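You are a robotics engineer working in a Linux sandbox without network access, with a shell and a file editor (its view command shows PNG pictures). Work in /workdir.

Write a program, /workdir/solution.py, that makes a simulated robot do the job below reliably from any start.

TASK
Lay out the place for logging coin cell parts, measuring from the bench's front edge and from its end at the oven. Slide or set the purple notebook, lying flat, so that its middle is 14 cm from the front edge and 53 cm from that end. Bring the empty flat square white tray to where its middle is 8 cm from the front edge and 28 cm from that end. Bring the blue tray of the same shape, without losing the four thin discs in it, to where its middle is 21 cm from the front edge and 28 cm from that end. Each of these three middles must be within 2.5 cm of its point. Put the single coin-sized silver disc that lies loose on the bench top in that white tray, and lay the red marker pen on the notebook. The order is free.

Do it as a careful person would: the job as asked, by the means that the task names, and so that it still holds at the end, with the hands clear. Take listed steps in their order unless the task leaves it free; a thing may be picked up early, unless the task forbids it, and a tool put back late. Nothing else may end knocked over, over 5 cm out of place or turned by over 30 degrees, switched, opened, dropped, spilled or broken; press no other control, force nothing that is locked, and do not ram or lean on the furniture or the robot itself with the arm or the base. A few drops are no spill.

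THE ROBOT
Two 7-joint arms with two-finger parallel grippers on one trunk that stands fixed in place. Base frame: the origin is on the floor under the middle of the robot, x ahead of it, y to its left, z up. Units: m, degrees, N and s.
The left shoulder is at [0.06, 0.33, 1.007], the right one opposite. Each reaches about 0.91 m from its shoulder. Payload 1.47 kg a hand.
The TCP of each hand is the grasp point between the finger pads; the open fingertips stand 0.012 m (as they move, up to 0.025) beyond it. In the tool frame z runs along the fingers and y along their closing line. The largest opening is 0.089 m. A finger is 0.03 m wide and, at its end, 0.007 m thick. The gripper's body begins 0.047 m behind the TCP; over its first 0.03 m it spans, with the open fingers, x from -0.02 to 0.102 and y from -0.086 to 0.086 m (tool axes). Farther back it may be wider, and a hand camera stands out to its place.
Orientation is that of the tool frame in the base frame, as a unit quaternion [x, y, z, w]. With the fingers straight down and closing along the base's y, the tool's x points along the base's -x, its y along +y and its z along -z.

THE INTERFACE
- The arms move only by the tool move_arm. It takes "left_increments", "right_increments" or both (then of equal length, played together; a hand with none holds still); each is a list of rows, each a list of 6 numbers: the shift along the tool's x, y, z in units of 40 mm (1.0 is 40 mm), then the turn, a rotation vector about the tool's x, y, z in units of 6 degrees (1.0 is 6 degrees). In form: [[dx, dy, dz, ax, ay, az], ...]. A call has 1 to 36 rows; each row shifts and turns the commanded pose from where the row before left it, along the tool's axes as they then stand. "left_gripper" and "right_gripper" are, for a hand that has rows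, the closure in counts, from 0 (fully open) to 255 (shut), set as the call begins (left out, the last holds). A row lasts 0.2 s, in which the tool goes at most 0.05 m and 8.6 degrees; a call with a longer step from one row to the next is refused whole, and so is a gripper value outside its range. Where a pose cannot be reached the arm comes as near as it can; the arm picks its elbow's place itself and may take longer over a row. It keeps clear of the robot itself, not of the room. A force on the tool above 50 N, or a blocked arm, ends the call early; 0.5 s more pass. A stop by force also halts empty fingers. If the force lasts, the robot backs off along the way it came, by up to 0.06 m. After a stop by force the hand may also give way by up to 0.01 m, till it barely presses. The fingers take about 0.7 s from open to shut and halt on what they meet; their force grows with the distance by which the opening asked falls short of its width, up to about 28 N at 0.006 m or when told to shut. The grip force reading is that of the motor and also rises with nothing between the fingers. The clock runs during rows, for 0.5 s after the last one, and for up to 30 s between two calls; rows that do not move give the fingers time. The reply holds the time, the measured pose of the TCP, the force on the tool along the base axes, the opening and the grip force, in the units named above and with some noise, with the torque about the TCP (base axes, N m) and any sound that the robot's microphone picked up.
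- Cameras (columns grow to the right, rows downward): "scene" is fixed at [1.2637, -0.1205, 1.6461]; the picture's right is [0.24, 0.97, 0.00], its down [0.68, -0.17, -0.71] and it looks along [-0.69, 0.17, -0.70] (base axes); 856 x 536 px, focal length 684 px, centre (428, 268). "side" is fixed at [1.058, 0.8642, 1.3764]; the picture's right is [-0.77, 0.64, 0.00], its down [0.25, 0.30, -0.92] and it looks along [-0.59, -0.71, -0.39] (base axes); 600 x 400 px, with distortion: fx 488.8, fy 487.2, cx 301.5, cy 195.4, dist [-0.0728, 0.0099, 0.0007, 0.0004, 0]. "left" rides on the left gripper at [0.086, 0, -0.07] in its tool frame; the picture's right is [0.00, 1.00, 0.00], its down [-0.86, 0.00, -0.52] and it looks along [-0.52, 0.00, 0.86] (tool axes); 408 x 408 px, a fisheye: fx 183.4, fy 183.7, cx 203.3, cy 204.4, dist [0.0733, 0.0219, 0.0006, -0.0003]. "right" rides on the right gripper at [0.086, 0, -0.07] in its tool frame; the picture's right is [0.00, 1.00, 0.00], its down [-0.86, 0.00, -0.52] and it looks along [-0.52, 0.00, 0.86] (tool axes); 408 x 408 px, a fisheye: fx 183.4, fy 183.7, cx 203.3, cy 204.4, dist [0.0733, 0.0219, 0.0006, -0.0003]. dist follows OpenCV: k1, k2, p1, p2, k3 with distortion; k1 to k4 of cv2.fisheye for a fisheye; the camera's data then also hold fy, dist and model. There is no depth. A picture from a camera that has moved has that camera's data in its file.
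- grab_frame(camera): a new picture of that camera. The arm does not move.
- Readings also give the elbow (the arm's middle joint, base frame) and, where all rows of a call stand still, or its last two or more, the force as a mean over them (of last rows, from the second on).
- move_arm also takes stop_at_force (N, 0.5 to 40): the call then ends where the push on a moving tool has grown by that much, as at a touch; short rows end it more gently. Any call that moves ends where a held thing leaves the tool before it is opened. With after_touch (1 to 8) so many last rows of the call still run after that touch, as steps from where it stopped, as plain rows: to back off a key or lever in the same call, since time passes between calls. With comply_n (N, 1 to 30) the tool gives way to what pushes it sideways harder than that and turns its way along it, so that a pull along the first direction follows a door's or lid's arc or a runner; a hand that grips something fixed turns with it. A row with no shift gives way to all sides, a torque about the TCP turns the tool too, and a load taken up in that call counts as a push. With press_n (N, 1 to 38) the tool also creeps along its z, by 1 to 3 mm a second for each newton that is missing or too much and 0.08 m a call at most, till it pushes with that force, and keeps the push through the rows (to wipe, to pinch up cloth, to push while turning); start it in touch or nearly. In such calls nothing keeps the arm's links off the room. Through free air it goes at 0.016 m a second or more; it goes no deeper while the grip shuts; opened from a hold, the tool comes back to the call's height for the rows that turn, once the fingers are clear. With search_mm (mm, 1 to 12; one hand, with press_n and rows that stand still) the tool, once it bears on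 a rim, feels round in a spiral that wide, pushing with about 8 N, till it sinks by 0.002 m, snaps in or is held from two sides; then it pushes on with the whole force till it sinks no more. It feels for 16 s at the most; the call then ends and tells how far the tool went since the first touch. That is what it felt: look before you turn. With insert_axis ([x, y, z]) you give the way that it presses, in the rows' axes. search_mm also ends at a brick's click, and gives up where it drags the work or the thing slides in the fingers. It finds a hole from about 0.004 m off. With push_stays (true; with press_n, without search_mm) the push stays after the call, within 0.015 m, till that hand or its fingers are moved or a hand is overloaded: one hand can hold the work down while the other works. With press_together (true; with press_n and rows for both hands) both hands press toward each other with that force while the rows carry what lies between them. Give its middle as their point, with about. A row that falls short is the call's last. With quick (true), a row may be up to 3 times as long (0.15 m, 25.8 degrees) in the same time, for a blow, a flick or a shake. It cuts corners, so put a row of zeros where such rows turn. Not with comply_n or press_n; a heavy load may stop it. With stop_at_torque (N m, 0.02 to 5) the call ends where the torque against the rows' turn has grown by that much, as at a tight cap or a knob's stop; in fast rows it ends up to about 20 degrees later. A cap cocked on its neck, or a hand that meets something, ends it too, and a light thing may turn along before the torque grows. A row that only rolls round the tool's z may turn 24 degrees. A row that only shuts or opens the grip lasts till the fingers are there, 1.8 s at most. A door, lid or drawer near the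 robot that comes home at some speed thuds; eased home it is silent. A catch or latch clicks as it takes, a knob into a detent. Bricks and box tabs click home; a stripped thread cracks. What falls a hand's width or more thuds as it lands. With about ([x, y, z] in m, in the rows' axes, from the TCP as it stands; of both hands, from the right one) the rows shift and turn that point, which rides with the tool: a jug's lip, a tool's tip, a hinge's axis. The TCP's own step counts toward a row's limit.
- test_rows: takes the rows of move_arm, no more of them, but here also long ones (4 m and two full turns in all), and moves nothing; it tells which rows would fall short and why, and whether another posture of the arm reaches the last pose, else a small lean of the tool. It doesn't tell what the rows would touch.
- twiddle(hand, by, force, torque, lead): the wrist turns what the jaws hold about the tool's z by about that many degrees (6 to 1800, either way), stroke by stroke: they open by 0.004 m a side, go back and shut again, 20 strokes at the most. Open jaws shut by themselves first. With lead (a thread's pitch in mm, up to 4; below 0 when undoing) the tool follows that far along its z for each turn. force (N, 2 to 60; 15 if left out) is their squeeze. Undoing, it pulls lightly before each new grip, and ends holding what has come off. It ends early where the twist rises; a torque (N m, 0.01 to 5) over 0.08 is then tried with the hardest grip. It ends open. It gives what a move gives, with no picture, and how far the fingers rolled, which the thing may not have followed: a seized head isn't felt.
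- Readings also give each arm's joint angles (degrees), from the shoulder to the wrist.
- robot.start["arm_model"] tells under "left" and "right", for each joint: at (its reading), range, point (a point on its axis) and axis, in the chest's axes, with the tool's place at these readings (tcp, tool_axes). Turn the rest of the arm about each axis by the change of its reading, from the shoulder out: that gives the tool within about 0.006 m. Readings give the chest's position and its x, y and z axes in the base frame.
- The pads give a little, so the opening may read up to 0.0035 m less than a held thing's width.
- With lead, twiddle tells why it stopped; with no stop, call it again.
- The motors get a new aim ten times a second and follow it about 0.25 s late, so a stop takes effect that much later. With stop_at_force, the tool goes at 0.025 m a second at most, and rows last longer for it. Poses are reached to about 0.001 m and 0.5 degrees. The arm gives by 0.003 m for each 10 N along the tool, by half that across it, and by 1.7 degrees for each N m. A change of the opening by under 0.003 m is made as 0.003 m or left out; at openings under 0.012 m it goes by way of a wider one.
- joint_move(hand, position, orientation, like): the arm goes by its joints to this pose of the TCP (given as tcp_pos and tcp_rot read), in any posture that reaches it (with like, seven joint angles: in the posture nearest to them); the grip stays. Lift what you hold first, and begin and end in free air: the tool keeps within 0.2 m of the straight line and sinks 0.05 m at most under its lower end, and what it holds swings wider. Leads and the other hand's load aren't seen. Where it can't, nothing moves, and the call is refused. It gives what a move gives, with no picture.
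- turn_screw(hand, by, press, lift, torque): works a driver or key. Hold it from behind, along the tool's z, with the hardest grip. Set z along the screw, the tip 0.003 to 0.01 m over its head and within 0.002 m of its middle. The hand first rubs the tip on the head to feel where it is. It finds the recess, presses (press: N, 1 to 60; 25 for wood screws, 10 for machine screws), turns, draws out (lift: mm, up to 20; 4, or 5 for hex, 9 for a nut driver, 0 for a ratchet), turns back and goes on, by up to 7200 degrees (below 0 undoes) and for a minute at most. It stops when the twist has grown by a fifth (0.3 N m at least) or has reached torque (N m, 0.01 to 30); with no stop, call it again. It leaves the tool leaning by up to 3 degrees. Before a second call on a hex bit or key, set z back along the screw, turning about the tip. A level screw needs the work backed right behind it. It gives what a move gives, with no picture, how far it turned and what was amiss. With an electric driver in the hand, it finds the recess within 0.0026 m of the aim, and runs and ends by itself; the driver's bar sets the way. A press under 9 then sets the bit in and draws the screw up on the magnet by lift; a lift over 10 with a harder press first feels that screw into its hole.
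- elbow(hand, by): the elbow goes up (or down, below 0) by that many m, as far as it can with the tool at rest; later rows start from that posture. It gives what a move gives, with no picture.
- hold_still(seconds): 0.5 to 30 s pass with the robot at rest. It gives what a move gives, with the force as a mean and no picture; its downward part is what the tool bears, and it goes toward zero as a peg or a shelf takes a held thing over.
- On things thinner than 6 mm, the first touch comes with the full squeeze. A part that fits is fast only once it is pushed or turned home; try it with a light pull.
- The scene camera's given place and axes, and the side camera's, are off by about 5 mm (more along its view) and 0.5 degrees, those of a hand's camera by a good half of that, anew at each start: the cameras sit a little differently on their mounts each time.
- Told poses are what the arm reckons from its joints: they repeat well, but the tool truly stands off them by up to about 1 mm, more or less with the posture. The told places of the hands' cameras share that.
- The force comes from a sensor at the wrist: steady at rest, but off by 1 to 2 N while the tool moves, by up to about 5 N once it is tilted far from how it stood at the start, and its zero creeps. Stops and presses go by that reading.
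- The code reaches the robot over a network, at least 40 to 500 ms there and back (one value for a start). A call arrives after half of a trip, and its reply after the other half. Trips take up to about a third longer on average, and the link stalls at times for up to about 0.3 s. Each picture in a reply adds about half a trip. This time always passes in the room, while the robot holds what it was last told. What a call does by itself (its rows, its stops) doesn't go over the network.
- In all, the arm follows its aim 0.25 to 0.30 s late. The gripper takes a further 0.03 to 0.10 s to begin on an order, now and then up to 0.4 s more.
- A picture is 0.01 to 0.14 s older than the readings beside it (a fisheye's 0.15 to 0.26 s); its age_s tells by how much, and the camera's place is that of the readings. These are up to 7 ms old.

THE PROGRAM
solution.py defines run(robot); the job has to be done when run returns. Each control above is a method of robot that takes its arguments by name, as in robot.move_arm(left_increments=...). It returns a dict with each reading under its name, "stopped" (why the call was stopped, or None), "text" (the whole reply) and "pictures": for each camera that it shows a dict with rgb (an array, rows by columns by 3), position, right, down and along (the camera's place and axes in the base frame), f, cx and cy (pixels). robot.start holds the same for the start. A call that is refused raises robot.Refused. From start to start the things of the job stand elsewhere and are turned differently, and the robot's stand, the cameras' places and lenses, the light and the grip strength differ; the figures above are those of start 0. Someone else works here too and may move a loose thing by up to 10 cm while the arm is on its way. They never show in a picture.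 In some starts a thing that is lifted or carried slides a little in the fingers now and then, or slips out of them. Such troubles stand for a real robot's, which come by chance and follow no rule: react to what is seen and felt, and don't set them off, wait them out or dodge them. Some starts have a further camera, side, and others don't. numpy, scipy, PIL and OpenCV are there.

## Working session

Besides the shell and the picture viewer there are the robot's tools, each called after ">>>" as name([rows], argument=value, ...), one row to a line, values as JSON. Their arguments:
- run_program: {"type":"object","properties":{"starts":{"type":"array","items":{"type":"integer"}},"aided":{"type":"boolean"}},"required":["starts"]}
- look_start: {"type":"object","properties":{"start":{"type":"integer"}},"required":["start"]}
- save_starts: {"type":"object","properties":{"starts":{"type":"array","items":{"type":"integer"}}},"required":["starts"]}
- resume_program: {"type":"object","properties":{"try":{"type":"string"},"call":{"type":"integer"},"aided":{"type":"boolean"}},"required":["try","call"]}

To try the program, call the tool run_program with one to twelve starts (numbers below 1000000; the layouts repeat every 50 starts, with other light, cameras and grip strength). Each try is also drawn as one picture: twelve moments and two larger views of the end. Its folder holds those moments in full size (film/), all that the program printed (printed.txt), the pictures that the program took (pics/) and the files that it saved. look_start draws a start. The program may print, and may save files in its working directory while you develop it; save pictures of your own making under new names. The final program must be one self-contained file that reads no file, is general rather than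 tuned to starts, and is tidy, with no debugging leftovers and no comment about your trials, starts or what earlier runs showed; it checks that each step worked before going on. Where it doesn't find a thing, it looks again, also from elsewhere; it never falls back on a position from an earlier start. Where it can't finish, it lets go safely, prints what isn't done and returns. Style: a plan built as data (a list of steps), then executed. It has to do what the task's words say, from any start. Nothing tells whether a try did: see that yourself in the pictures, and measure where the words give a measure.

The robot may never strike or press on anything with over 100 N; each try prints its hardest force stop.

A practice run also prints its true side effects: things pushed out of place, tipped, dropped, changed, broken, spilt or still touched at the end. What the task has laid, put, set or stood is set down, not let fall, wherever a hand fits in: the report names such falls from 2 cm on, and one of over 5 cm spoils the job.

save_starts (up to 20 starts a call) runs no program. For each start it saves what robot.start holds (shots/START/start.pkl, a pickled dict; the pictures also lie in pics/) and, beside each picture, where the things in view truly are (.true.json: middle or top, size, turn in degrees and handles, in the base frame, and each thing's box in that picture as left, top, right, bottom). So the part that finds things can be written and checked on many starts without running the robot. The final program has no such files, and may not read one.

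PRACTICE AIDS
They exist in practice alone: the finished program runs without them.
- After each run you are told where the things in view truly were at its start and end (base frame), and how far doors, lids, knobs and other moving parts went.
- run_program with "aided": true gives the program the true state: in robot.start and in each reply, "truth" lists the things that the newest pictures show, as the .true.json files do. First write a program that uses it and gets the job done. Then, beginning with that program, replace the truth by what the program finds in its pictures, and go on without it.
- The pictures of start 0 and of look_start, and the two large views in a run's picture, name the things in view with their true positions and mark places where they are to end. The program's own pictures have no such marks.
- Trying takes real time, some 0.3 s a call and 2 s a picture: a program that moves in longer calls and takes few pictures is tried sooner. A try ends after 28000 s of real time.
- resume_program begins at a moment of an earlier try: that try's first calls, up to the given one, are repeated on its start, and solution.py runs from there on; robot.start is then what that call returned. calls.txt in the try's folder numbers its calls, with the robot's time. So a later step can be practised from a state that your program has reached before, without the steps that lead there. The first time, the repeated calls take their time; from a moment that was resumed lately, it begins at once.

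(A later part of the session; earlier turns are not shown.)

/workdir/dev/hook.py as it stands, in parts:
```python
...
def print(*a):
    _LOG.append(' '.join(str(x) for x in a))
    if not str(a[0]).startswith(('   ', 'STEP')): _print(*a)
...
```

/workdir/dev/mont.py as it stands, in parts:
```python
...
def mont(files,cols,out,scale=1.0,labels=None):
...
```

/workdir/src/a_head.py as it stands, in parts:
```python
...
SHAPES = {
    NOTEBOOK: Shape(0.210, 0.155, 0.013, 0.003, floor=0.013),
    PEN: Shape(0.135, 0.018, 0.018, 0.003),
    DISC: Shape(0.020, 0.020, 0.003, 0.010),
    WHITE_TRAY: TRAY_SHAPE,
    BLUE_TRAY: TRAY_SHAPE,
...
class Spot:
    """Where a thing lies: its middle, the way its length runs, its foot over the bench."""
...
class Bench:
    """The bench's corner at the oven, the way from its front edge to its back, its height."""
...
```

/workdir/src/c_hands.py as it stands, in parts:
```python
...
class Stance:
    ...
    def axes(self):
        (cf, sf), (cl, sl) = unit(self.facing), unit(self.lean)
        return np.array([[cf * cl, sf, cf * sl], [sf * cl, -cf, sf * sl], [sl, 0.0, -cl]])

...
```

```bash
cd /workdir && cat src/b_stub.py dev/build.sh dev/hook.py dev/mont.py dev/lib0.py
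```

```text
class View:
    def __init__(self, picture, hand=None):
        self.picture, self.hand = picture, hand
    def pixel_size(self, xy, z):
        return 1.0
def count_thin_discs(*a): return 4
#!/bin/bash
cd /workdir
case $1 in
truth) cat src/a_head.py src/b_stub.py src/c_hands.py src/d_job.py dev/hook.py > solution.py; echo "USE_TRUTH = True" >> solution.py;;
dev) cat src/a_head.py src/b_vision.py src/c_hands.py src/d_job.py dev/hook.py > solution.py; echo "USE_TRUTH = False" >> solution.py;;
final) cat src/a_head.py src/b_vision.py src/c_hands.py src/d_job.py > solution.py;;
esac
python3 -c "import ast;ast.parse(open('solution.py').read())" && wc -l solution.py


# ======== development hook (not part of the final program)
import pickle as _pickle, time as _time
_run = run
_LOG = []
_print = print
def print(*a):
    _LOG.append(' '.join(str(x) for x in a))
    if not str(a[0]).startswith(('   ', 'STEP')): _print(*a)
class _Spy:
    def __init__(s, robot):
        s._r = robot; s.start = robot.start; s.Refused = robot.Refused; s.truth = robot.start.get('truth'); s.n = 0
        s.st = dict(robot.start); s.T = {}; s.shown = set(); s.note(s.truth)
    def note(s, truth):
        if not truth: return
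        trays = [t for t in truth if t['name'] == 'cell parts tray']
        for t in truth:
            k = {'notebook': NOTEBOOK, 'marker pen': PEN, 'coin cell can': DISC, 'front strip of the bench': 'bench'}.get(t['name'])
            if k: s.put(k, t)
        if len(trays) == 2:
            s.put(WHITE_TRAY, trays[0]); s.put(BLUE_TRAY, trays[1])
        elif trays and WHITE_TRAY in s.T:
            s.put(min((WHITE_TRAY, BLUE_TRAY), key=lambda k: distance(s.T[k]['centre'], trays[0]['centre'])), trays[0])
    def put(s, k, t):
        if k in s.T and 'centre' in t and (distance(s.T[k]['centre'], t['centre']) > 0.003 or abs(s.T[k]['tilt'] - t['tilt']) > 2):
            print('      TRUE %s now %s yaw %s tilt %s (was %s yaw %s)' % (k, t['centre'], t['yaw'], t['tilt'], s.T[k]['centre'], s.T[k]['yaw']))
        s.T[k] = t; s.shown.add(k)
    def __getattr__(s, name):
        f = getattr(s._r, name)
        def call(**kw):
            rep = f(**kw); s.n += 1; s.shown = set()
            s.st.update({k: v for k, v in rep.items() if k not in ('pictures', 'truth')})
            s.truth = rep.get('truth'); s.note(s.truth)
            if name in ('move_arm', 'joint_move'):
                h = kw.get('hand') or ('left' if 'left_increments' in kw else 'right')
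                extra = {k: v for k, v in kw.items() if 'increments' not in k and k not in ('hand', 'position', 'orientation', 'like')}
                odd = [l for l in rep['text'].split('\n') if not l.startswith(('time_s', 'left', 'right', 'chest', 'stopped'))]
                print('   #%d t%.1f %s %s n%d %s pos %s w %.4f F %s q %s %s %s' % (s.n, rep['time_s'], name[:5], h[0], len(kw.get(h + '_increments', [])), extra or '', rep[h + '_tcp_pos'], rep[h + '_grip_width'], rep[h + '_wrist_force'], [int(v) for v in rep[h + '_joint angles']], (rep['stopped'] or '')[14:90], odd or ''))
            return rep
        return call
def _true_spot(k, t):
    return Spot(SHAPES[k], np.array(t['centre'][:2]), t['yaw'] + (90 if k == NOTEBOOK else 0), max(0.0, t['foot_top_z'][0] - 0.86))
def run(robot):
    global find_things, find_bench
    spy = _Spy(robot); log = []
    init = View.__init__
    def logged(self, picture, hand=None):
        init(self, picture, hand)
        self.T = {k: spy.T[k] for k in getattr(spy, 'shown', ())}; self.allT = dict(spy.T); self.n = spy.n
        pic = dict(picture); pic['rgb'] = cv2.imencode('.png', picture['rgb'])[1]
        log.append(dict(picture=pic, hand=hand, T=self.allT, shown=list(self.T), truth=spy.truth, n=spy.n))
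    View.__init__ = logged
    real_things, real_bench = globals().get('find_things'), globals().get('find_bench')
    def true_bench(view, z):
        top = view.allT['bench']['top']
        return Bench(np.array([top[0] - 0.14, top[1] - 1.05]), 0.0, z)
    def things(view, bench, seen):
        if USE_TRUTH:
            return {k: _true_spot(k, t) for k, t in view.T.items() if k != 'bench'}
        t0 = _time.process_time(); found = real_things(view, bench, seen)
        print('   #%d sees' % view.n, '; '.join('%s %s %.0f' % (k, np.round(s.xy, 3), s.yaw) + (' err %.1f' % (1000 * distance(s.xy, view.allT[k]['centre'][:2])) if k in view.allT else '') for k, s in found.items()), '(%.1fs)' % (_time.process_time() - t0))
        return found
    def bench(view, z):
        if USE_TRUTH: return true_bench(view, z)
        b = real_bench(view, z); print('   #%d bench' % view.n, b)
        return b
    find_things, find_bench = things, bench
    perform = Job.perform
    def told(self, step):
        print('STEP', step.thing); perform(self, step)
    Job.perform = told
    try:
        _run(spy)
    finally:
        View.__init__ = init; Job.perform = perform; find_things, find_bench = real_things, real_bench
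        _pickle.dump(log, open('views.pkl', 'wb')); open('log.txt', 'w').write('\n'.join(_LOG) + '\n')
import cv2,numpy as np,sys
def mont(files,cols,out,scale=1.0,labels=None):
    ims=[cv2.imread(f) if isinstance(f,str) else f for f in files]
    ims=[cv2.resize(i,None,fx=scale,fy=scale,interpolation=cv2.INTER_AREA if scale<1 else cv2.INTER_CUBIC) for i in ims]
    h=max(i.shape[0] for i in ims); w=max(i.shape[1] for i in ims)
    rows=(len(ims)+cols-1)//cols
    M=np.zeros((rows*h,cols*w,3),np.uint8)
    for k,i in enumerate(ims):
        r,c=divmod(k,cols); M[r*h:r*h+i.shape[0],c*w:c*w+i.shape[1]]=i
        if labels: cv2.putText(M,str(labels[k]),(c*w+5,r*h+20),0,0.6,(0,255,255),2)
    cv2.imwrite(out,M)
if __name__=='__main__':
    cam=sys.argv[1]; ss=eval(sys.argv[2]); cols=int(sys.argv[3]); sc=float(sys.argv[4])
    mont([f'shots/{s}/pics/000_{cam}.png' for s in ss],cols,sys.argv[5],sc,list(ss))
import numpy as np, pickle, time
from scipy.spatial.transform import Rotation as Rot
def down(yaw, lean=0.0):
    return Rot.from_euler('z', yaw, degrees=True) * Rot.from_euler('y', 180 - lean, degrees=True)
def ext(w): return np.interp(w,[0,.019,.033,.047,.068,.089],[.024,.0251,.0246,.0232,.019,.012])
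def cnt(w): return int(round(np.clip((0.0888-w)/0.00035,0,255)))
class R0:
    def __init__(s, robot):
        s.r = robot; s.st = dict(robot.start); s.n = 0; s.T={}; s.upd(robot.start)
        s.cmd={h:s.pose(h) for h in ('left','right')}
    def upd(s, rep):
        s.st.update(rep); s.last = rep
        return rep
    def things(s,name):
        rep=s.r.grab_frame(camera='scene')
        return [t for t in rep['truth'] if t['name']==name]
    def tell(s,*names):
        rep=s.r.grab_frame(camera='scene')
        for t in rep['truth']:
            if t['name'] in names: print('   TRUE',t['name'],t['centre'],t['yaw'],t['tilt'],t['foot_top_z'])
    def pose(s, h):
        return np.array(s.st[h+'_tcp_pos']), Rot.from_quat(s.st[h+'_tcp_rot'])
    def rows(s, h, p, R, step=0.04, astep=8):
        p0, R0_ = s.cmd[h]
        rv = (R0_.inv()*R).as_rotvec()
        n = int(max(1, np.ceil(np.linalg.norm(p-p0)/step), np.ceil(np.degrees(np.linalg.norm(rv))/astep)))
        out = []
        for i in range(n):
            Ri = R0_*Rot.from_rotvec(rv*i/n)
            out.append([*(Ri.inv().apply((p-p0)/n)/0.04), *(np.degrees(rv)/n/6)])
        return [[float(v) for v in r] for r in out]
    def go(s, h, p, R=None, grip=None, step=0.04, **kw):
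        p = np.array(p, float)
        R = s.cmd[h][1] if R is None else R
        rows = s.rows(h, p, R, step)
        for i in range(0, len(rows), 36):
            a = {h+'_increments': rows[i:i+36], **kw}
            if grip is not None: a[h+'_gripper'] = grip
            rep = s.upd(s.r.move_arm(**a))
            if rep['stopped']: break
        q,Q=s.pose(h)
        s.cmd[h]=(p,R) if not rep['stopped'] and np.linalg.norm(q-p)<0.004 and not kw else (q,Q)
        s.show(h, 'go %s err %s %.1f' % (np.round(p, 4), np.round((q-p)*1000,1), np.degrees((Q.inv()*R).magnitude())))
        return rep
    def grip(s, h, g, n=1):
        rep = s.upd(s.r.move_arm(**{h+'_increments': [[0]*6]*n, h+'_gripper': g}))
        s.show(h, 'grip %d' % g); return rep
    def show(s, h, m):
        st = s.st
        print(m, '| t', st['time_s'], 'F', st[h+'_wrist_force'], 'w', st[h+'_grip_width'], 'ff', st[h+'_finger_force'], 'q', np.round(st[h+'_joint angles']).astype(int), (s.last['stopped'] or '')[:90], [k+str(v) for k,v in s.last.items() if 'sound' in k or 'hear' in k])
    def snap(s, cam, tag):
        rep = s.upd(s.r.grab_frame(camera=cam))
        return rep
```

```bash
cd /workdir && cat > dev/data.py <<'EOF'
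import pickle, glob, json, cv2, numpy as np, os, sys
sys.path.insert(0,'/workdir/dev')
from mont import mont
def load_run(path):
    L=pickle.load(open(path+'/views.pkl','rb'))
    for i,v in enumerate(L):
        v['picture']=dict(v['picture']); v['picture']['rgb']=cv2.imdecode(v['picture']['rgb'],1)
        v['id']='%s:%d'%(os.path.basename(path),i)
    return L
def runs(pat='*'):
    return sorted(os.path.dirname(p) for p in glob.glob('/workdir/runs/%s/views.pkl'%pat))
def module(parts=('a_head','b_vision')):
    import types
    m=types.ModuleType('sol'); sys.modules['sol']=m
    src=''.join(open('/workdir/src/%s.py'%p).read() for p in parts)
    exec(compile(src,'sol','exec'),m.__dict__); return m
EOF
python3 - <<'EOF'
import sys; sys.path.insert(0,'/workdir/dev')
from data import *
for r in runs():
    L=load_run(r); print(r,len(L))
L=load_run('/workdir/runs/008_start4')
v=L[3]
print({k:(x if k!='rgb' else x.shape) for k,x in v['picture'].items()})
print(v['hand']); print(v['T']); print(v['shown'])
for t in v['truth']: print(t)
mont([x['picture']['rgb'][...,::-1] for x in L[:20]],5,'/workdir/dev/m1.png',0.9,list(range(20)))
EOF
```

```text
/workdir/runs/007_start2 34
/workdir/runs/008_start10 18
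/workdir/runs/008_start12 22
/workdir/runs/008_start24 23
/workdir/runs/008_start3 18
/workdir/runs/008_start4 21
/workdir/runs/008_start5 21
/workdir/runs/008_start6 21
/workdir/runs/008_start7 20
/workdir/runs/008_start8 26
{'position': array([0.6199, 0.4541, 1.1082]), 'right': array([ 0.2159, -0.9764,  0.0036]), 'down': array([-0.9367, -0.2061,  0.2831]), 'along': array([-0.2757, -0.0645, -0.9591]), 'f': 183.4, 'cx': 203.3, 'cy': 204.4, 'fy': 183.7, 'dist': array([ 0.0733,  0.0219,  0.0006, -0.0003]), 'model': 'fisheye', 'age_s': 0.212, 'rgb': (408, 408, 3)}
(array([0.5569, 0.4391, 1.0187]), array([[ 0.94392447,  0.21571326,  0.24994877],
       [ 0.21008332, -0.9764386 ,  0.049322  ],
       [ 0.25469903,  0.00595383, -0.96700204]]), 0.0888)
{'notebook': {'name': 'notebook', 'centre': [0.56, 0.328, 0.866], 'size': [0.155, 0.21, 0.013], 'yaw': -90.0, 'tilt': 0, 'foot_top_z': [0.86, 0.873]}, 'bench': {'name': 'front strip of the bench', 'top': [0.57, 0.7, 0.86], 'size': [2.0, 0.24], 'yaw': -90.0}, 'silver disc': {'name': 'coin cell can', 'centre': [0.643, 0.006, 0.861], 'size': [0.02, 0.02, 0.003], 'yaw': 178.0, 'tilt': 0, 'foot_top_z': [0.86, 0.863]}, 'marker pen': {'name': 'marker pen', 'centre': [0.51, 0.035, 0.869], 'size': [0.135, 0.02, 0.018], 'yaw': -15.0, 'tilt': 0, 'foot_top_z': [0.86, 0.878]}, 'white tray': {'name': 'cell parts tray', 'centre': [0.528, -0.249, 0.867], 'size': [0.085, 0.08, 0.014], 'yaw': -22.0, 'tilt': 0, 'foot_top_z': [0.86, 0.874]}, 'blue tray': {'name': 'cell parts tray', 'centre': [0.646, -0.23, 0.867], 'size': [0.085, 0.08, 0.014], 'yaw': 80.0, 'tilt': 0, 'foot_top_z': [0.86, 0.874]}}
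['marker pen', 'notebook', 'white tray', 'silver disc', 'blue tray', 'bench']
{'name': 'notebook', 'centre': [0.56, 0.328, 0.866], 'size': [0.155, 0.21, 0.013], 'yaw': -90.0, 'tilt': 0, 'foot_top_z': [0.86, 0.873]}
{'name': 'front strip of the bench', 'top': [0.57, 0.7, 0.86], 'size': [2.0, 0.24], 'yaw': -90.0}
{'name': 'cell parts tray', 'centre': [0.528, -0.249, 0.867], 'size': [0.085, 0.08, 0.014], 'yaw': -22.0, 'tilt': 0, 'foot_top_z': [0.86, 0.874]}
{'name': 'cell parts tray', 'centre': [0.646, -0.23, 0.867], 'size': [0.085, 0.08, 0.014], 'yaw': 80.0, 'tilt': 0, 'foot_top_z': [0.86, 0.874]}
{'name': 'coin cell can', 'centre': [0.643, 0.006, 0.861], 'size': [0.02, 0.02, 0.003], 'yaw': 178.0, 'tilt': 0, 'foot_top_z': [0.86, 0.863]}
{'name': 'marker pen', 'centre': [0.51, 0.035, 0.869], 'size': [0.135, 0.02, 0.018], 'yaw': -15.0, 'tilt': 0, 'foot_top_z': [0.86, 0.878]}
{'name': 'stirring rod', 'centre': [0.73, 0.25, 0.863], 'size': [0.25, 0.007, 0.007], 'yaw': -88.0, 'tilt': 0, 'foot_top_z': [0.86, 0.867]}
{'name': 'coin cell spacer', 'centre': [0.628, -0.244, 0.864], 'size': [0.016, 0.016, 0.001], 'yaw': 80.0, 'tilt': 0, 'foot_top_z': [0.864, 0.865]}
{'name': 'coin cell spacer', 'centre': [0.634, -0.212, 0.864], 'size': [0.016, 0.016, 0.001], 'yaw': 80.0, 'tilt': 0, 'foot_top_z': [0.864, 0.865]}
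{'name': 'coin cell spacer', 'centre': [0.659, -0.25, 0.864], 'size': [0.016, 0.016, 0.001], 'yaw': 80.0, 'tilt': 0, 'foot_top_z': [0.864, 0.865]}
{'name': 'coin cell spacer', 'centre': [0.665, -0.217, 0.864], 'size': [0.016, 0.016, 0.001], 'yaw': 80.0, 'tilt': 0, 'foot_top_z': [0.864, 0.865]}
{'name': 'pellet die', 'centre': [0.89, 0.51, 0.88], 'size': [0.052, 0.052, 0.04], 'yaw': -90.0, 'tilt': 0, 'foot_top_z': [0.86, 0.9]}
{'name': 'pellet press power button', 'centre': [0.83, 0.195, 0.955], 'handles': [[0.828, 0.195, 0.956]], 'moves': 'slides', 'axis': [0.61, 0.0, -0.79], 'now': -0.0, 'shut_open': [0.0, 0.002]}
{'name': 'pellet press release button', 'centre': [0.857, 0.195, 0.976], 'handles': [[0.856, 0.195, 0.978]], 'moves': 'slides', 'axis': [0.61, 0.0, -0.79], 'now': -0.0, 'shut_open': [0.0, 0.002]}
{'name': 'pellet press start button', 'centre': [0.885, 0.195, 0.998], 'handles': [[0.884, 0.195, 0.999]], 'moves': 'slides', 'axis': [0.61, 0.0, -0.79], 'now': -0.0, 'shut_open': [0.0, 0.002]}
{'name': 'teaspoon', 'centre': [0.74, 0.83, 0.867], 'size': [0.14, 0.029, 0.014], 'yaw': -86.0, 'tilt': 0, 'foot_top_z': [0.86, 0.874], 'handles': [[0.739, 0.849, 0.867]]}
```

View /workdir/dev/m1.png

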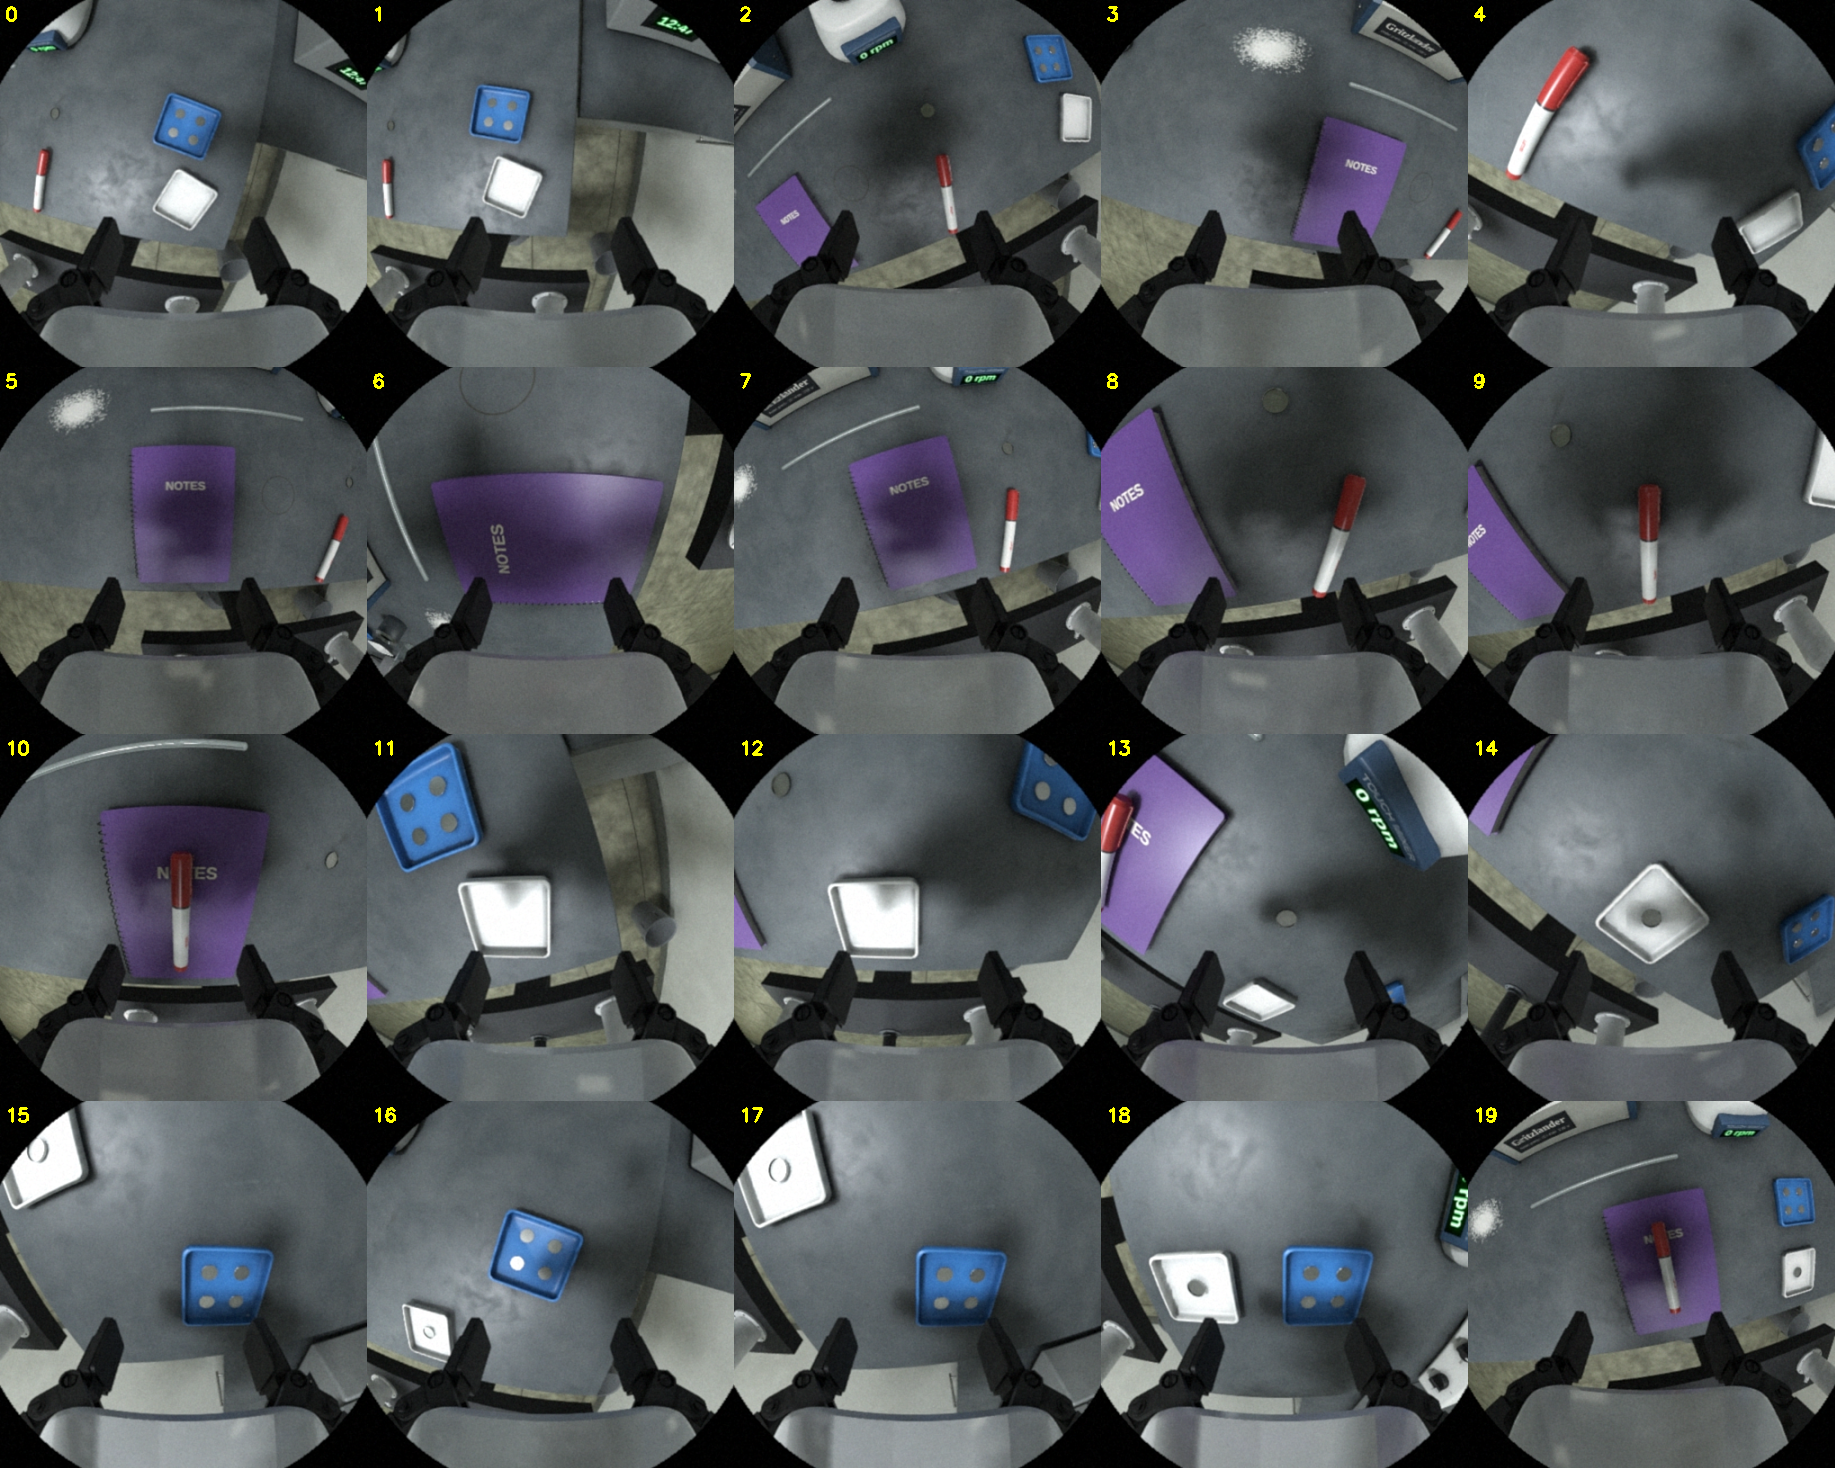

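```bash
cd /workdir && python3 - <<'EOF'
import sys; sys.path.insert(0,'/workdir/dev')
from data import *
ims=[];labs=[]
for r in runs():
    L=load_run(r)
    for side,sel in (('l',lambda v:v['hand'][0][1]>0.2),('r',lambda v:v['hand'][0][1]<-0.05)):
        vs=[v for v in L if v['hand'] is not None and sel(v)]
        if not vs: continue
        p=vs[0]['picture']; print(r[-10:],side,p['f'],p['cx'],p['cy'],p['dist'],len(vs), np.round(vs[0]['hand'][1].T@(p['position']-vs[0]['hand'][0]),4))
    vs=[v for v in L if v['hand'] is not None and v['hand'][0][1]<-0.05]
    A=np.array([v['picture']['rgb'] for v in vs]).astype(float)
    ims.append((np.clip(A.max(0)*1.5,0,255)).astype(np.uint8)[...,::-1].copy()); labs.append(r[-8:])
for im in ims:
    for x in range(0,408,50): cv2.line(im,(x,150),(x,408),(0,200,0),1)
    for y in range(150,408,50): cv2.line(im,(0,y),(408,y),(0,200,0),1)
mont(ims[:6],3,'/workdir/dev/m1.png',1.5,labs)
EOF
```

```text
007_start2 l 183.4 203.3 204.4 [ 0.0733  0.0219  0.0006 -0.0003] 18 [ 0.0859  0.0003 -0.07  ]
007_start2 r 183.4 203.3 204.4 [ 0.0733  0.0219  0.0006 -0.0003] 10 [ 0.085   0.0003 -0.0699]
08_start10 l 183.4 203.3 204.4 [ 0.0733  0.0219  0.0006 -0.0003] 3 [ 0.0854  0.0011 -0.07  ]
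08_start10 r 183.4 203.3 204.4 [ 0.0733  0.0219  0.0006 -0.0003] 12 [ 0.0866  0.0005 -0.0698]
08_start12 l 183.4 203.3 204.4 [ 0.0733  0.0219  0.0006 -0.0003] 3 [ 0.0858 -0.0015 -0.0702]
08_start12 r 183.4 203.3 204.4 [ 0.0733  0.0219  0.0006 -0.0003] 11 [ 0.085  -0.0002 -0.0701]
08_start24 l 183.4 203.3 204.4 [ 0.0733  0.0219  0.0006 -0.0003] 4 [ 0.0862 -0.0021 -0.0701]
08_start24 r 183.4 203.3 204.4 [ 0.0733  0.0219  0.0006 -0.0003] 11 [ 0.0856 -0.0001 -0.0706]
008_start3 l 183.4 203.3 204.4 [ 0.0733  0.0219  0.0006 -0.0003] 3 [ 0.0857 -0.0005 -0.0702]
008_start3 r 183.4 203.3 204.4 [ 0.0733  0.0219  0.0006 -0.0003] 12 [ 0.0856 -0.0001 -0.0702]
008_start4 l 183.4 203.3 204.4 [ 0.0733  0.0219  0.0006 -0.0003] 4 [ 0.0854 -0.0005 -0.0701]
008_start4 r 183.4 203.3 204.4 [ 0.0733  0.0219  0.0006 -0.0003] 11 [ 0.0857 -0.0002 -0.0704]
008_start5 l 183.4 203.3 204.4 [ 0.0733  0.0219  0.0006 -0.0003] 6 [ 0.0873 -0.0017 -0.0697]
008_start5 r 183.4 203.3 204.4 [ 0.0733  0.0219  0.0006 -0.0003] 9 [ 0.0862 -0.0008 -0.069 ]
008_start6 l 183.4 203.3 204.4 [ 0.0733  0.0219  0.0006 -0.0003] 3 [ 0.0849 -0.0005 -0.0706]
008_start6 r 183.4 203.3 204.4 [ 0.0733  0.0219  0.0006 -0.0003] 12 [ 0.0853  0.0005 -0.07  ]
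008_start7 l 183.4 203.3 204.4 [ 0.0733  0.0219  0.0006 -0.0003] 4 [ 0.0873  0.0013 -0.0696]
008_start7 r 183.4 203.3 204.4 [ 0.0733  0.0219  0.0006 -0.0003] 9 [ 0.0869 -0.     -0.0695]
008_start8 l 183.4 203.3 204.4 [ 0.0733  0.0219  0.0006 -0.0003] 3 [ 0.0856 -0.0017 -0.07  ]
008_start8 r 183.4 203.3 204.4 [ 0.0733  0.0219  0.0006 -0.0003] 16 [ 0.0852 -0.001  -0.0696]
```

View /workdir/dev/m1.png

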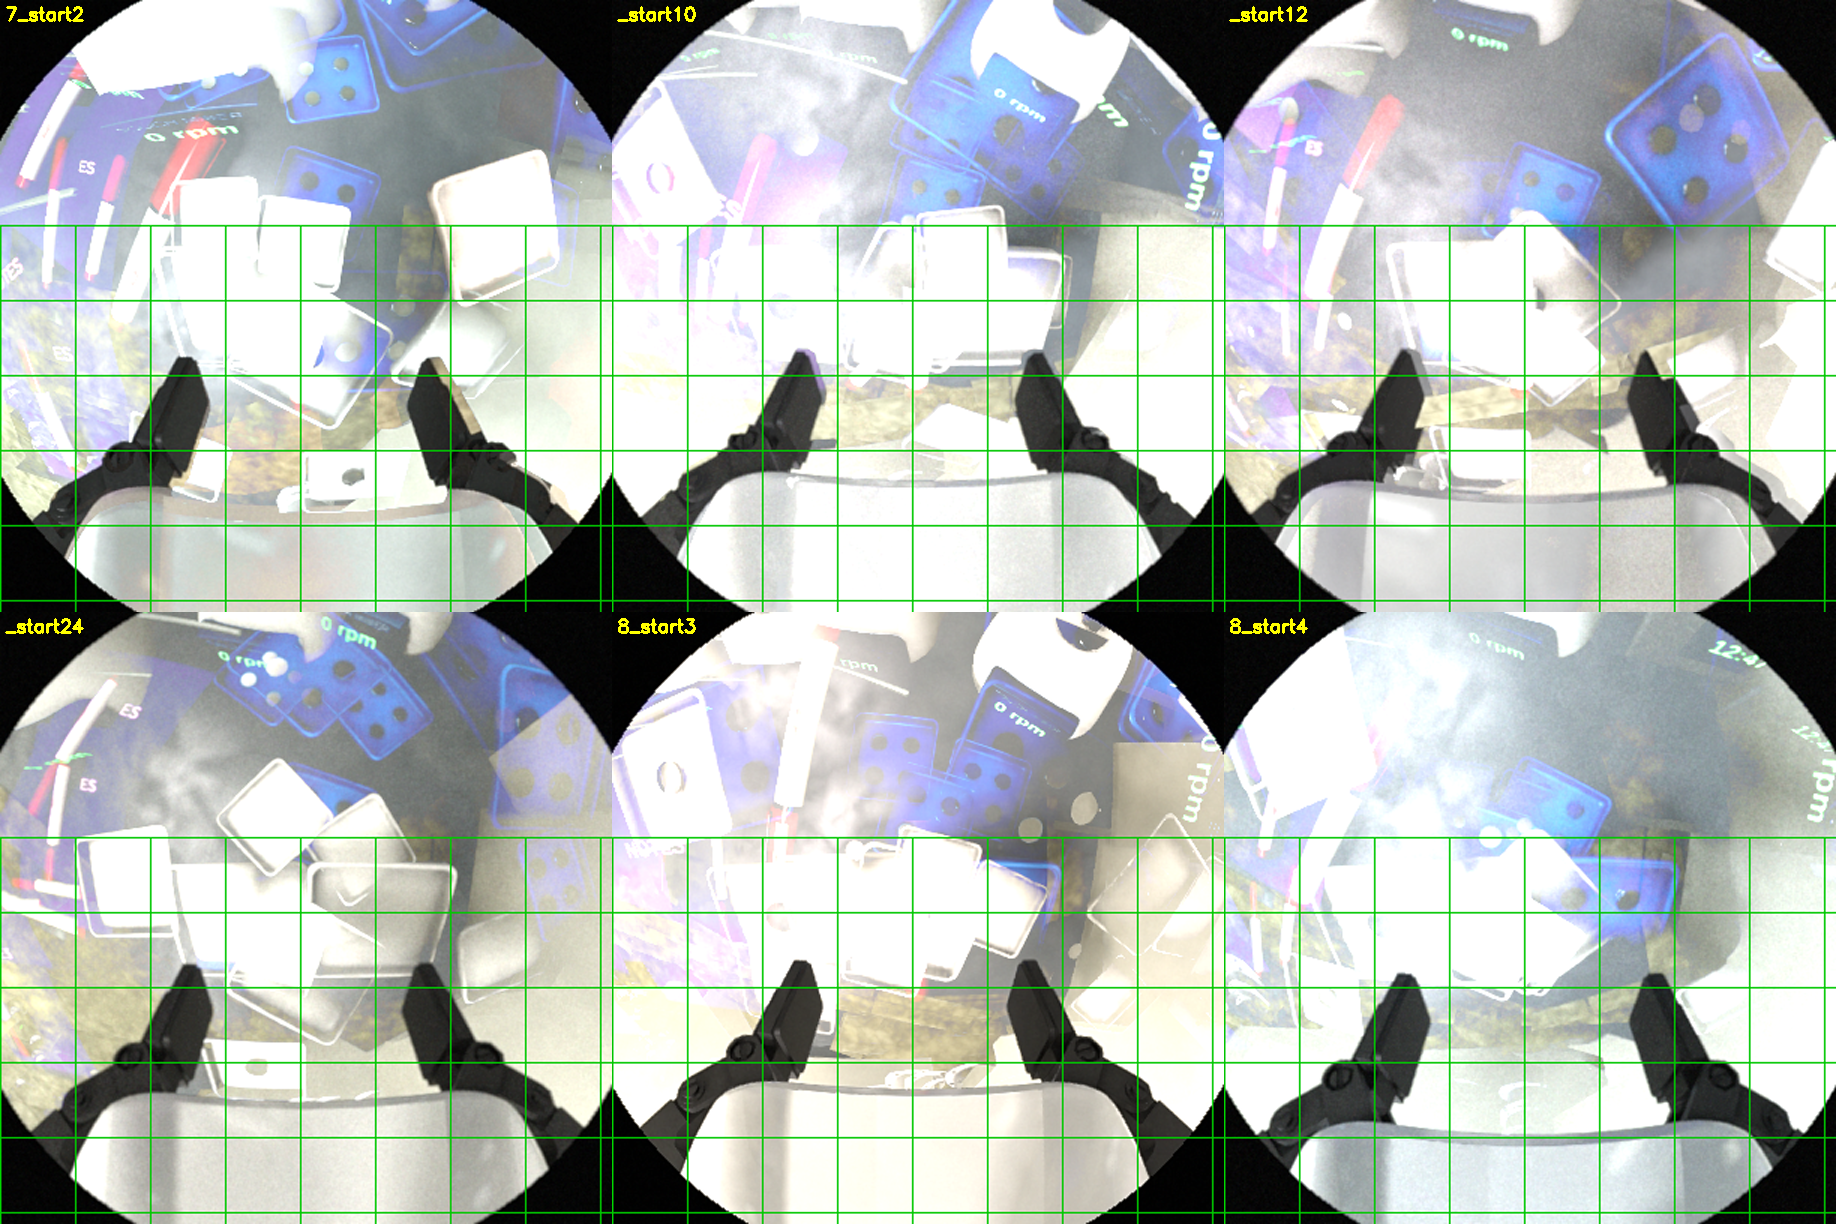

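```bash
cd /workdir && cat > src/b_vision.py <<'EOF'
# ---------------------------------------------------------------- pictures

CELL = 0.001              # of a plan view
FISHEYE_RIM = 1.18        # radius of a hand camera's picture circle, in focal lengths
GRIPPER_OUTLINE = np.array([(0.0, 0.57), (0.35, 0.57), (0.31, 0.31), (0.39, 0.125), (0.51, 0.125),
                            (0.65, 0.38), (0.78, 0.43), (1.3, 0.85), (1.3, 1.3), (0.0, 1.3)])


class View:
    """A picture with its camera."""

    def __init__(self, picture, hand=None):
        self.picture = picture
        self.rgb = np.asarray(picture["rgb"], dtype=np.float32)
        self.origin = np.array(picture["position"], dtype=float)
        self.axes = np.array([picture[name] for name in ("right", "down", "along")], dtype=float)
        self.focal = np.array([picture["f"], picture.get("fy") or picture["f"]])
        self.centre = np.array([picture["cx"], picture["cy"]])
        self.free = np.ones(self.rgb.shape[:2], np.uint8)
        if hand is not None:
            rows, columns = np.indices(self.free.shape)
            self.free[np.hypot(columns - self.centre[0], rows - self.centre[1]) > FISHEYE_RIM * self.focal[0]] = 0
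            for side in (-1, 1):
                outline = self.centre + self.focal * GRIPPER_OUTLINE * (side, 1)
                cv2.fillPoly(self.free, [np.round(outline).astype(np.int32)], 0)

    def project(self, points):
        """Pixels of points in the base frame; far outside the picture for those out of sight."""
        x, y, z = np.moveaxis((points - self.origin) @ self.axes.T, -1, 0)
        k = np.zeros(5)
        if self.picture.get("dist") is not None:
            k[:len(self.picture["dist"])] = self.picture["dist"]
        if self.picture.get("model") == "fisheye":
            r = np.maximum(np.hypot(x, y), 1e-9)
            angle = np.arctan2(r, z)
            scale = angle * np.polyval([*k[3::-1], 1.0], angle ** 2) / r
            x, y, hidden = x * scale, y * scale, angle > 1.4
        else:
            x, y = x / np.maximum(z, 1e-3), y / np.maximum(z, 1e-3)
            r2 = x * x + y * y
            scale = np.polyval([k[4], k[1], k[0], 1.0], r2)
            x, y, hidden = (x * scale + 2 * k[2] * x * y + k[3] * (r2 + 2 * x * x),
                            y * scale + 2 * k[3] * x * y + k[2] * (r2 + 2 * y * y), r2 > 1.2)
        return np.where(hidden[..., None], -1000.0, self.centre + self.focal * np.stack([x, y], -1))

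    def pixel_size(self, xy, z):
        """The longer side of a pixel on the level z."""
        height = self.origin[2] - z
        return (np.sum((xy - self.origin[:2]) ** 2, axis=-1) + height ** 2) / height / self.focal[0]

    def sample(self, xy, z):
        """Colours at a grid of places on the level z, and which of them are in sight."""
        pixels = self.project(np.dstack([xy, np.full(xy.shape[:2], z)])).astype(np.float32)
        colours = cv2.remap(self.rgb, pixels, None, cv2.INTER_LINEAR, borderMode=cv2.BORDER_REPLICATE)
        return colours, cv2.remap(self.free, pixels, None, cv2.INTER_NEAREST) > 0

    def along_rays(self, xy, z, to_z):
        """Where the rays through places on the level z cross another level."""
        return self.origin[:2] + (xy - self.origin[:2]) * (self.origin[2] - to_z) / (self.origin[2] - z)
EOF
cat > dev/vis.py <<'EOF'
from data import *
def tspot(m,k,t):
    return m.Spot(m.SHAPES[k], np.array(t['centre'][:2]), t['yaw'] + (90 if k == m.NOTEBOOK else 0), max(0.0, t['foot_top_z'][0] - 0.86))
def tbench(m,T):
    top=T['bench']['top']; return m.Bench(np.array([top[0]-0.14,top[1]-1.05]),0.0,0.86)
def grid(c,half,cell=0.001):
    a=np.arange(-half,half+1e-9,cell)
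    return np.dstack(np.meshgrid(c[0]-a,c[1]-a,indexing='ij'))
def allviews(pat='*'):
    for r in runs(pat):
        for v in load_run(r):
            if 'bench' in v['T']: yield v
EOF
python3 - <<'EOF'
import sys; sys.path.insert(0,'/workdir/dev')
from vis import *
m=module()
ims=[];labs=[]
for v in allviews():
    if v['hand'] is None or m.WHITE_TRAY not in v['shown']: continue
    V=m.View(v['picture'],v['hand']); s=tspot(m,m.WHITE_TRAY,v['T'][m.WHITE_TRAY])
    if V.pixel_size(s.xy,0.86)>0.0035: continue
    c,ok=V.sample(grid(s.xy,0.075),0.874)
    if ok[35:115,35:115].mean()<0.6: continue
    c[~ok]*=(0.5,0.2,0.2)
    ims.append(c.astype(np.uint8)[...,::-1].copy()); labs.append(v['id'][9:])
print(len(ims))
mont(ims[:120],13,'/workdir/dev/m1.png',1.0,labs)
EOF
```

```text
114
```

View /workdir/dev/m1.png

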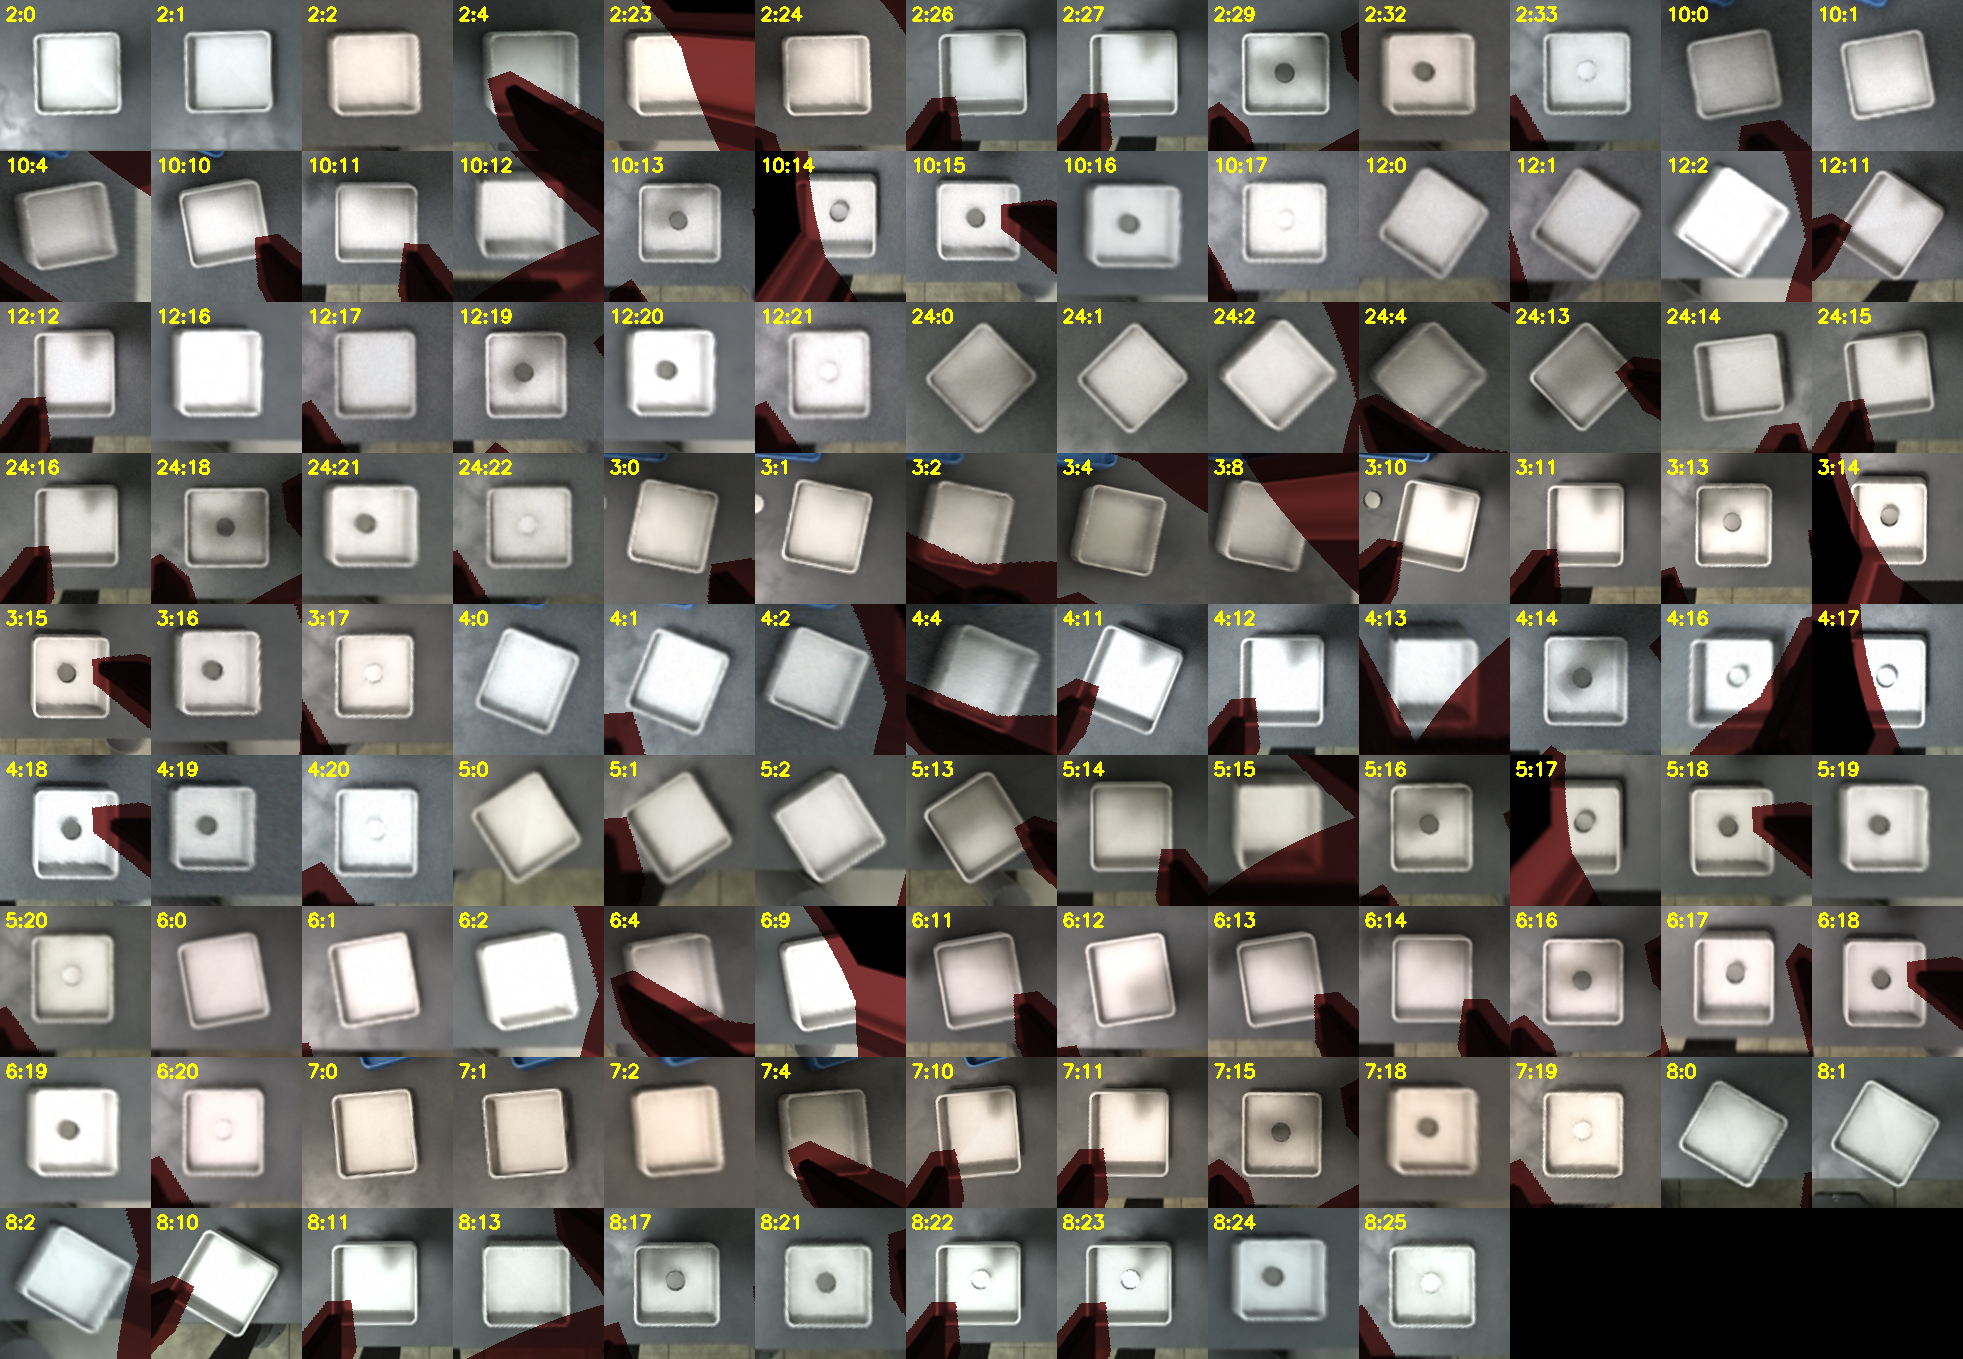

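```bash
cd /workdir && python3 - <<'EOF'
import sys; sys.path.insert(0,'/workdir/dev')
from vis import *
m=module()
ims=[];labs=[]
for v in allviews():
    if v['hand'] is None or m.DISC not in v['shown']: continue
    V=m.View(v['picture'],v['hand']); s=tspot(m,m.DISC,v['T'][m.DISC])
    if s.foot>0.002: continue
    px=V.pixel_size(s.xy,0.86)
    if px>0.0035: continue
    c,ok=V.sample(grid(s.xy,0.03),0.863)
    if ok[20:40,20:40].mean()<0.9: continue
    c[~ok]*=(0.5,0.2,0.2)
    ims.append(np.clip(c*1.3,0,255).astype(np.uint8)[...,::-1].copy()); labs.append(v['id'][9:]+' %.1f'%(px*1000))
print(len(ims))
mont(ims[:150],15,'/workdir/dev/m1.png',2.0,labs)
EOF
```

```text
79
```

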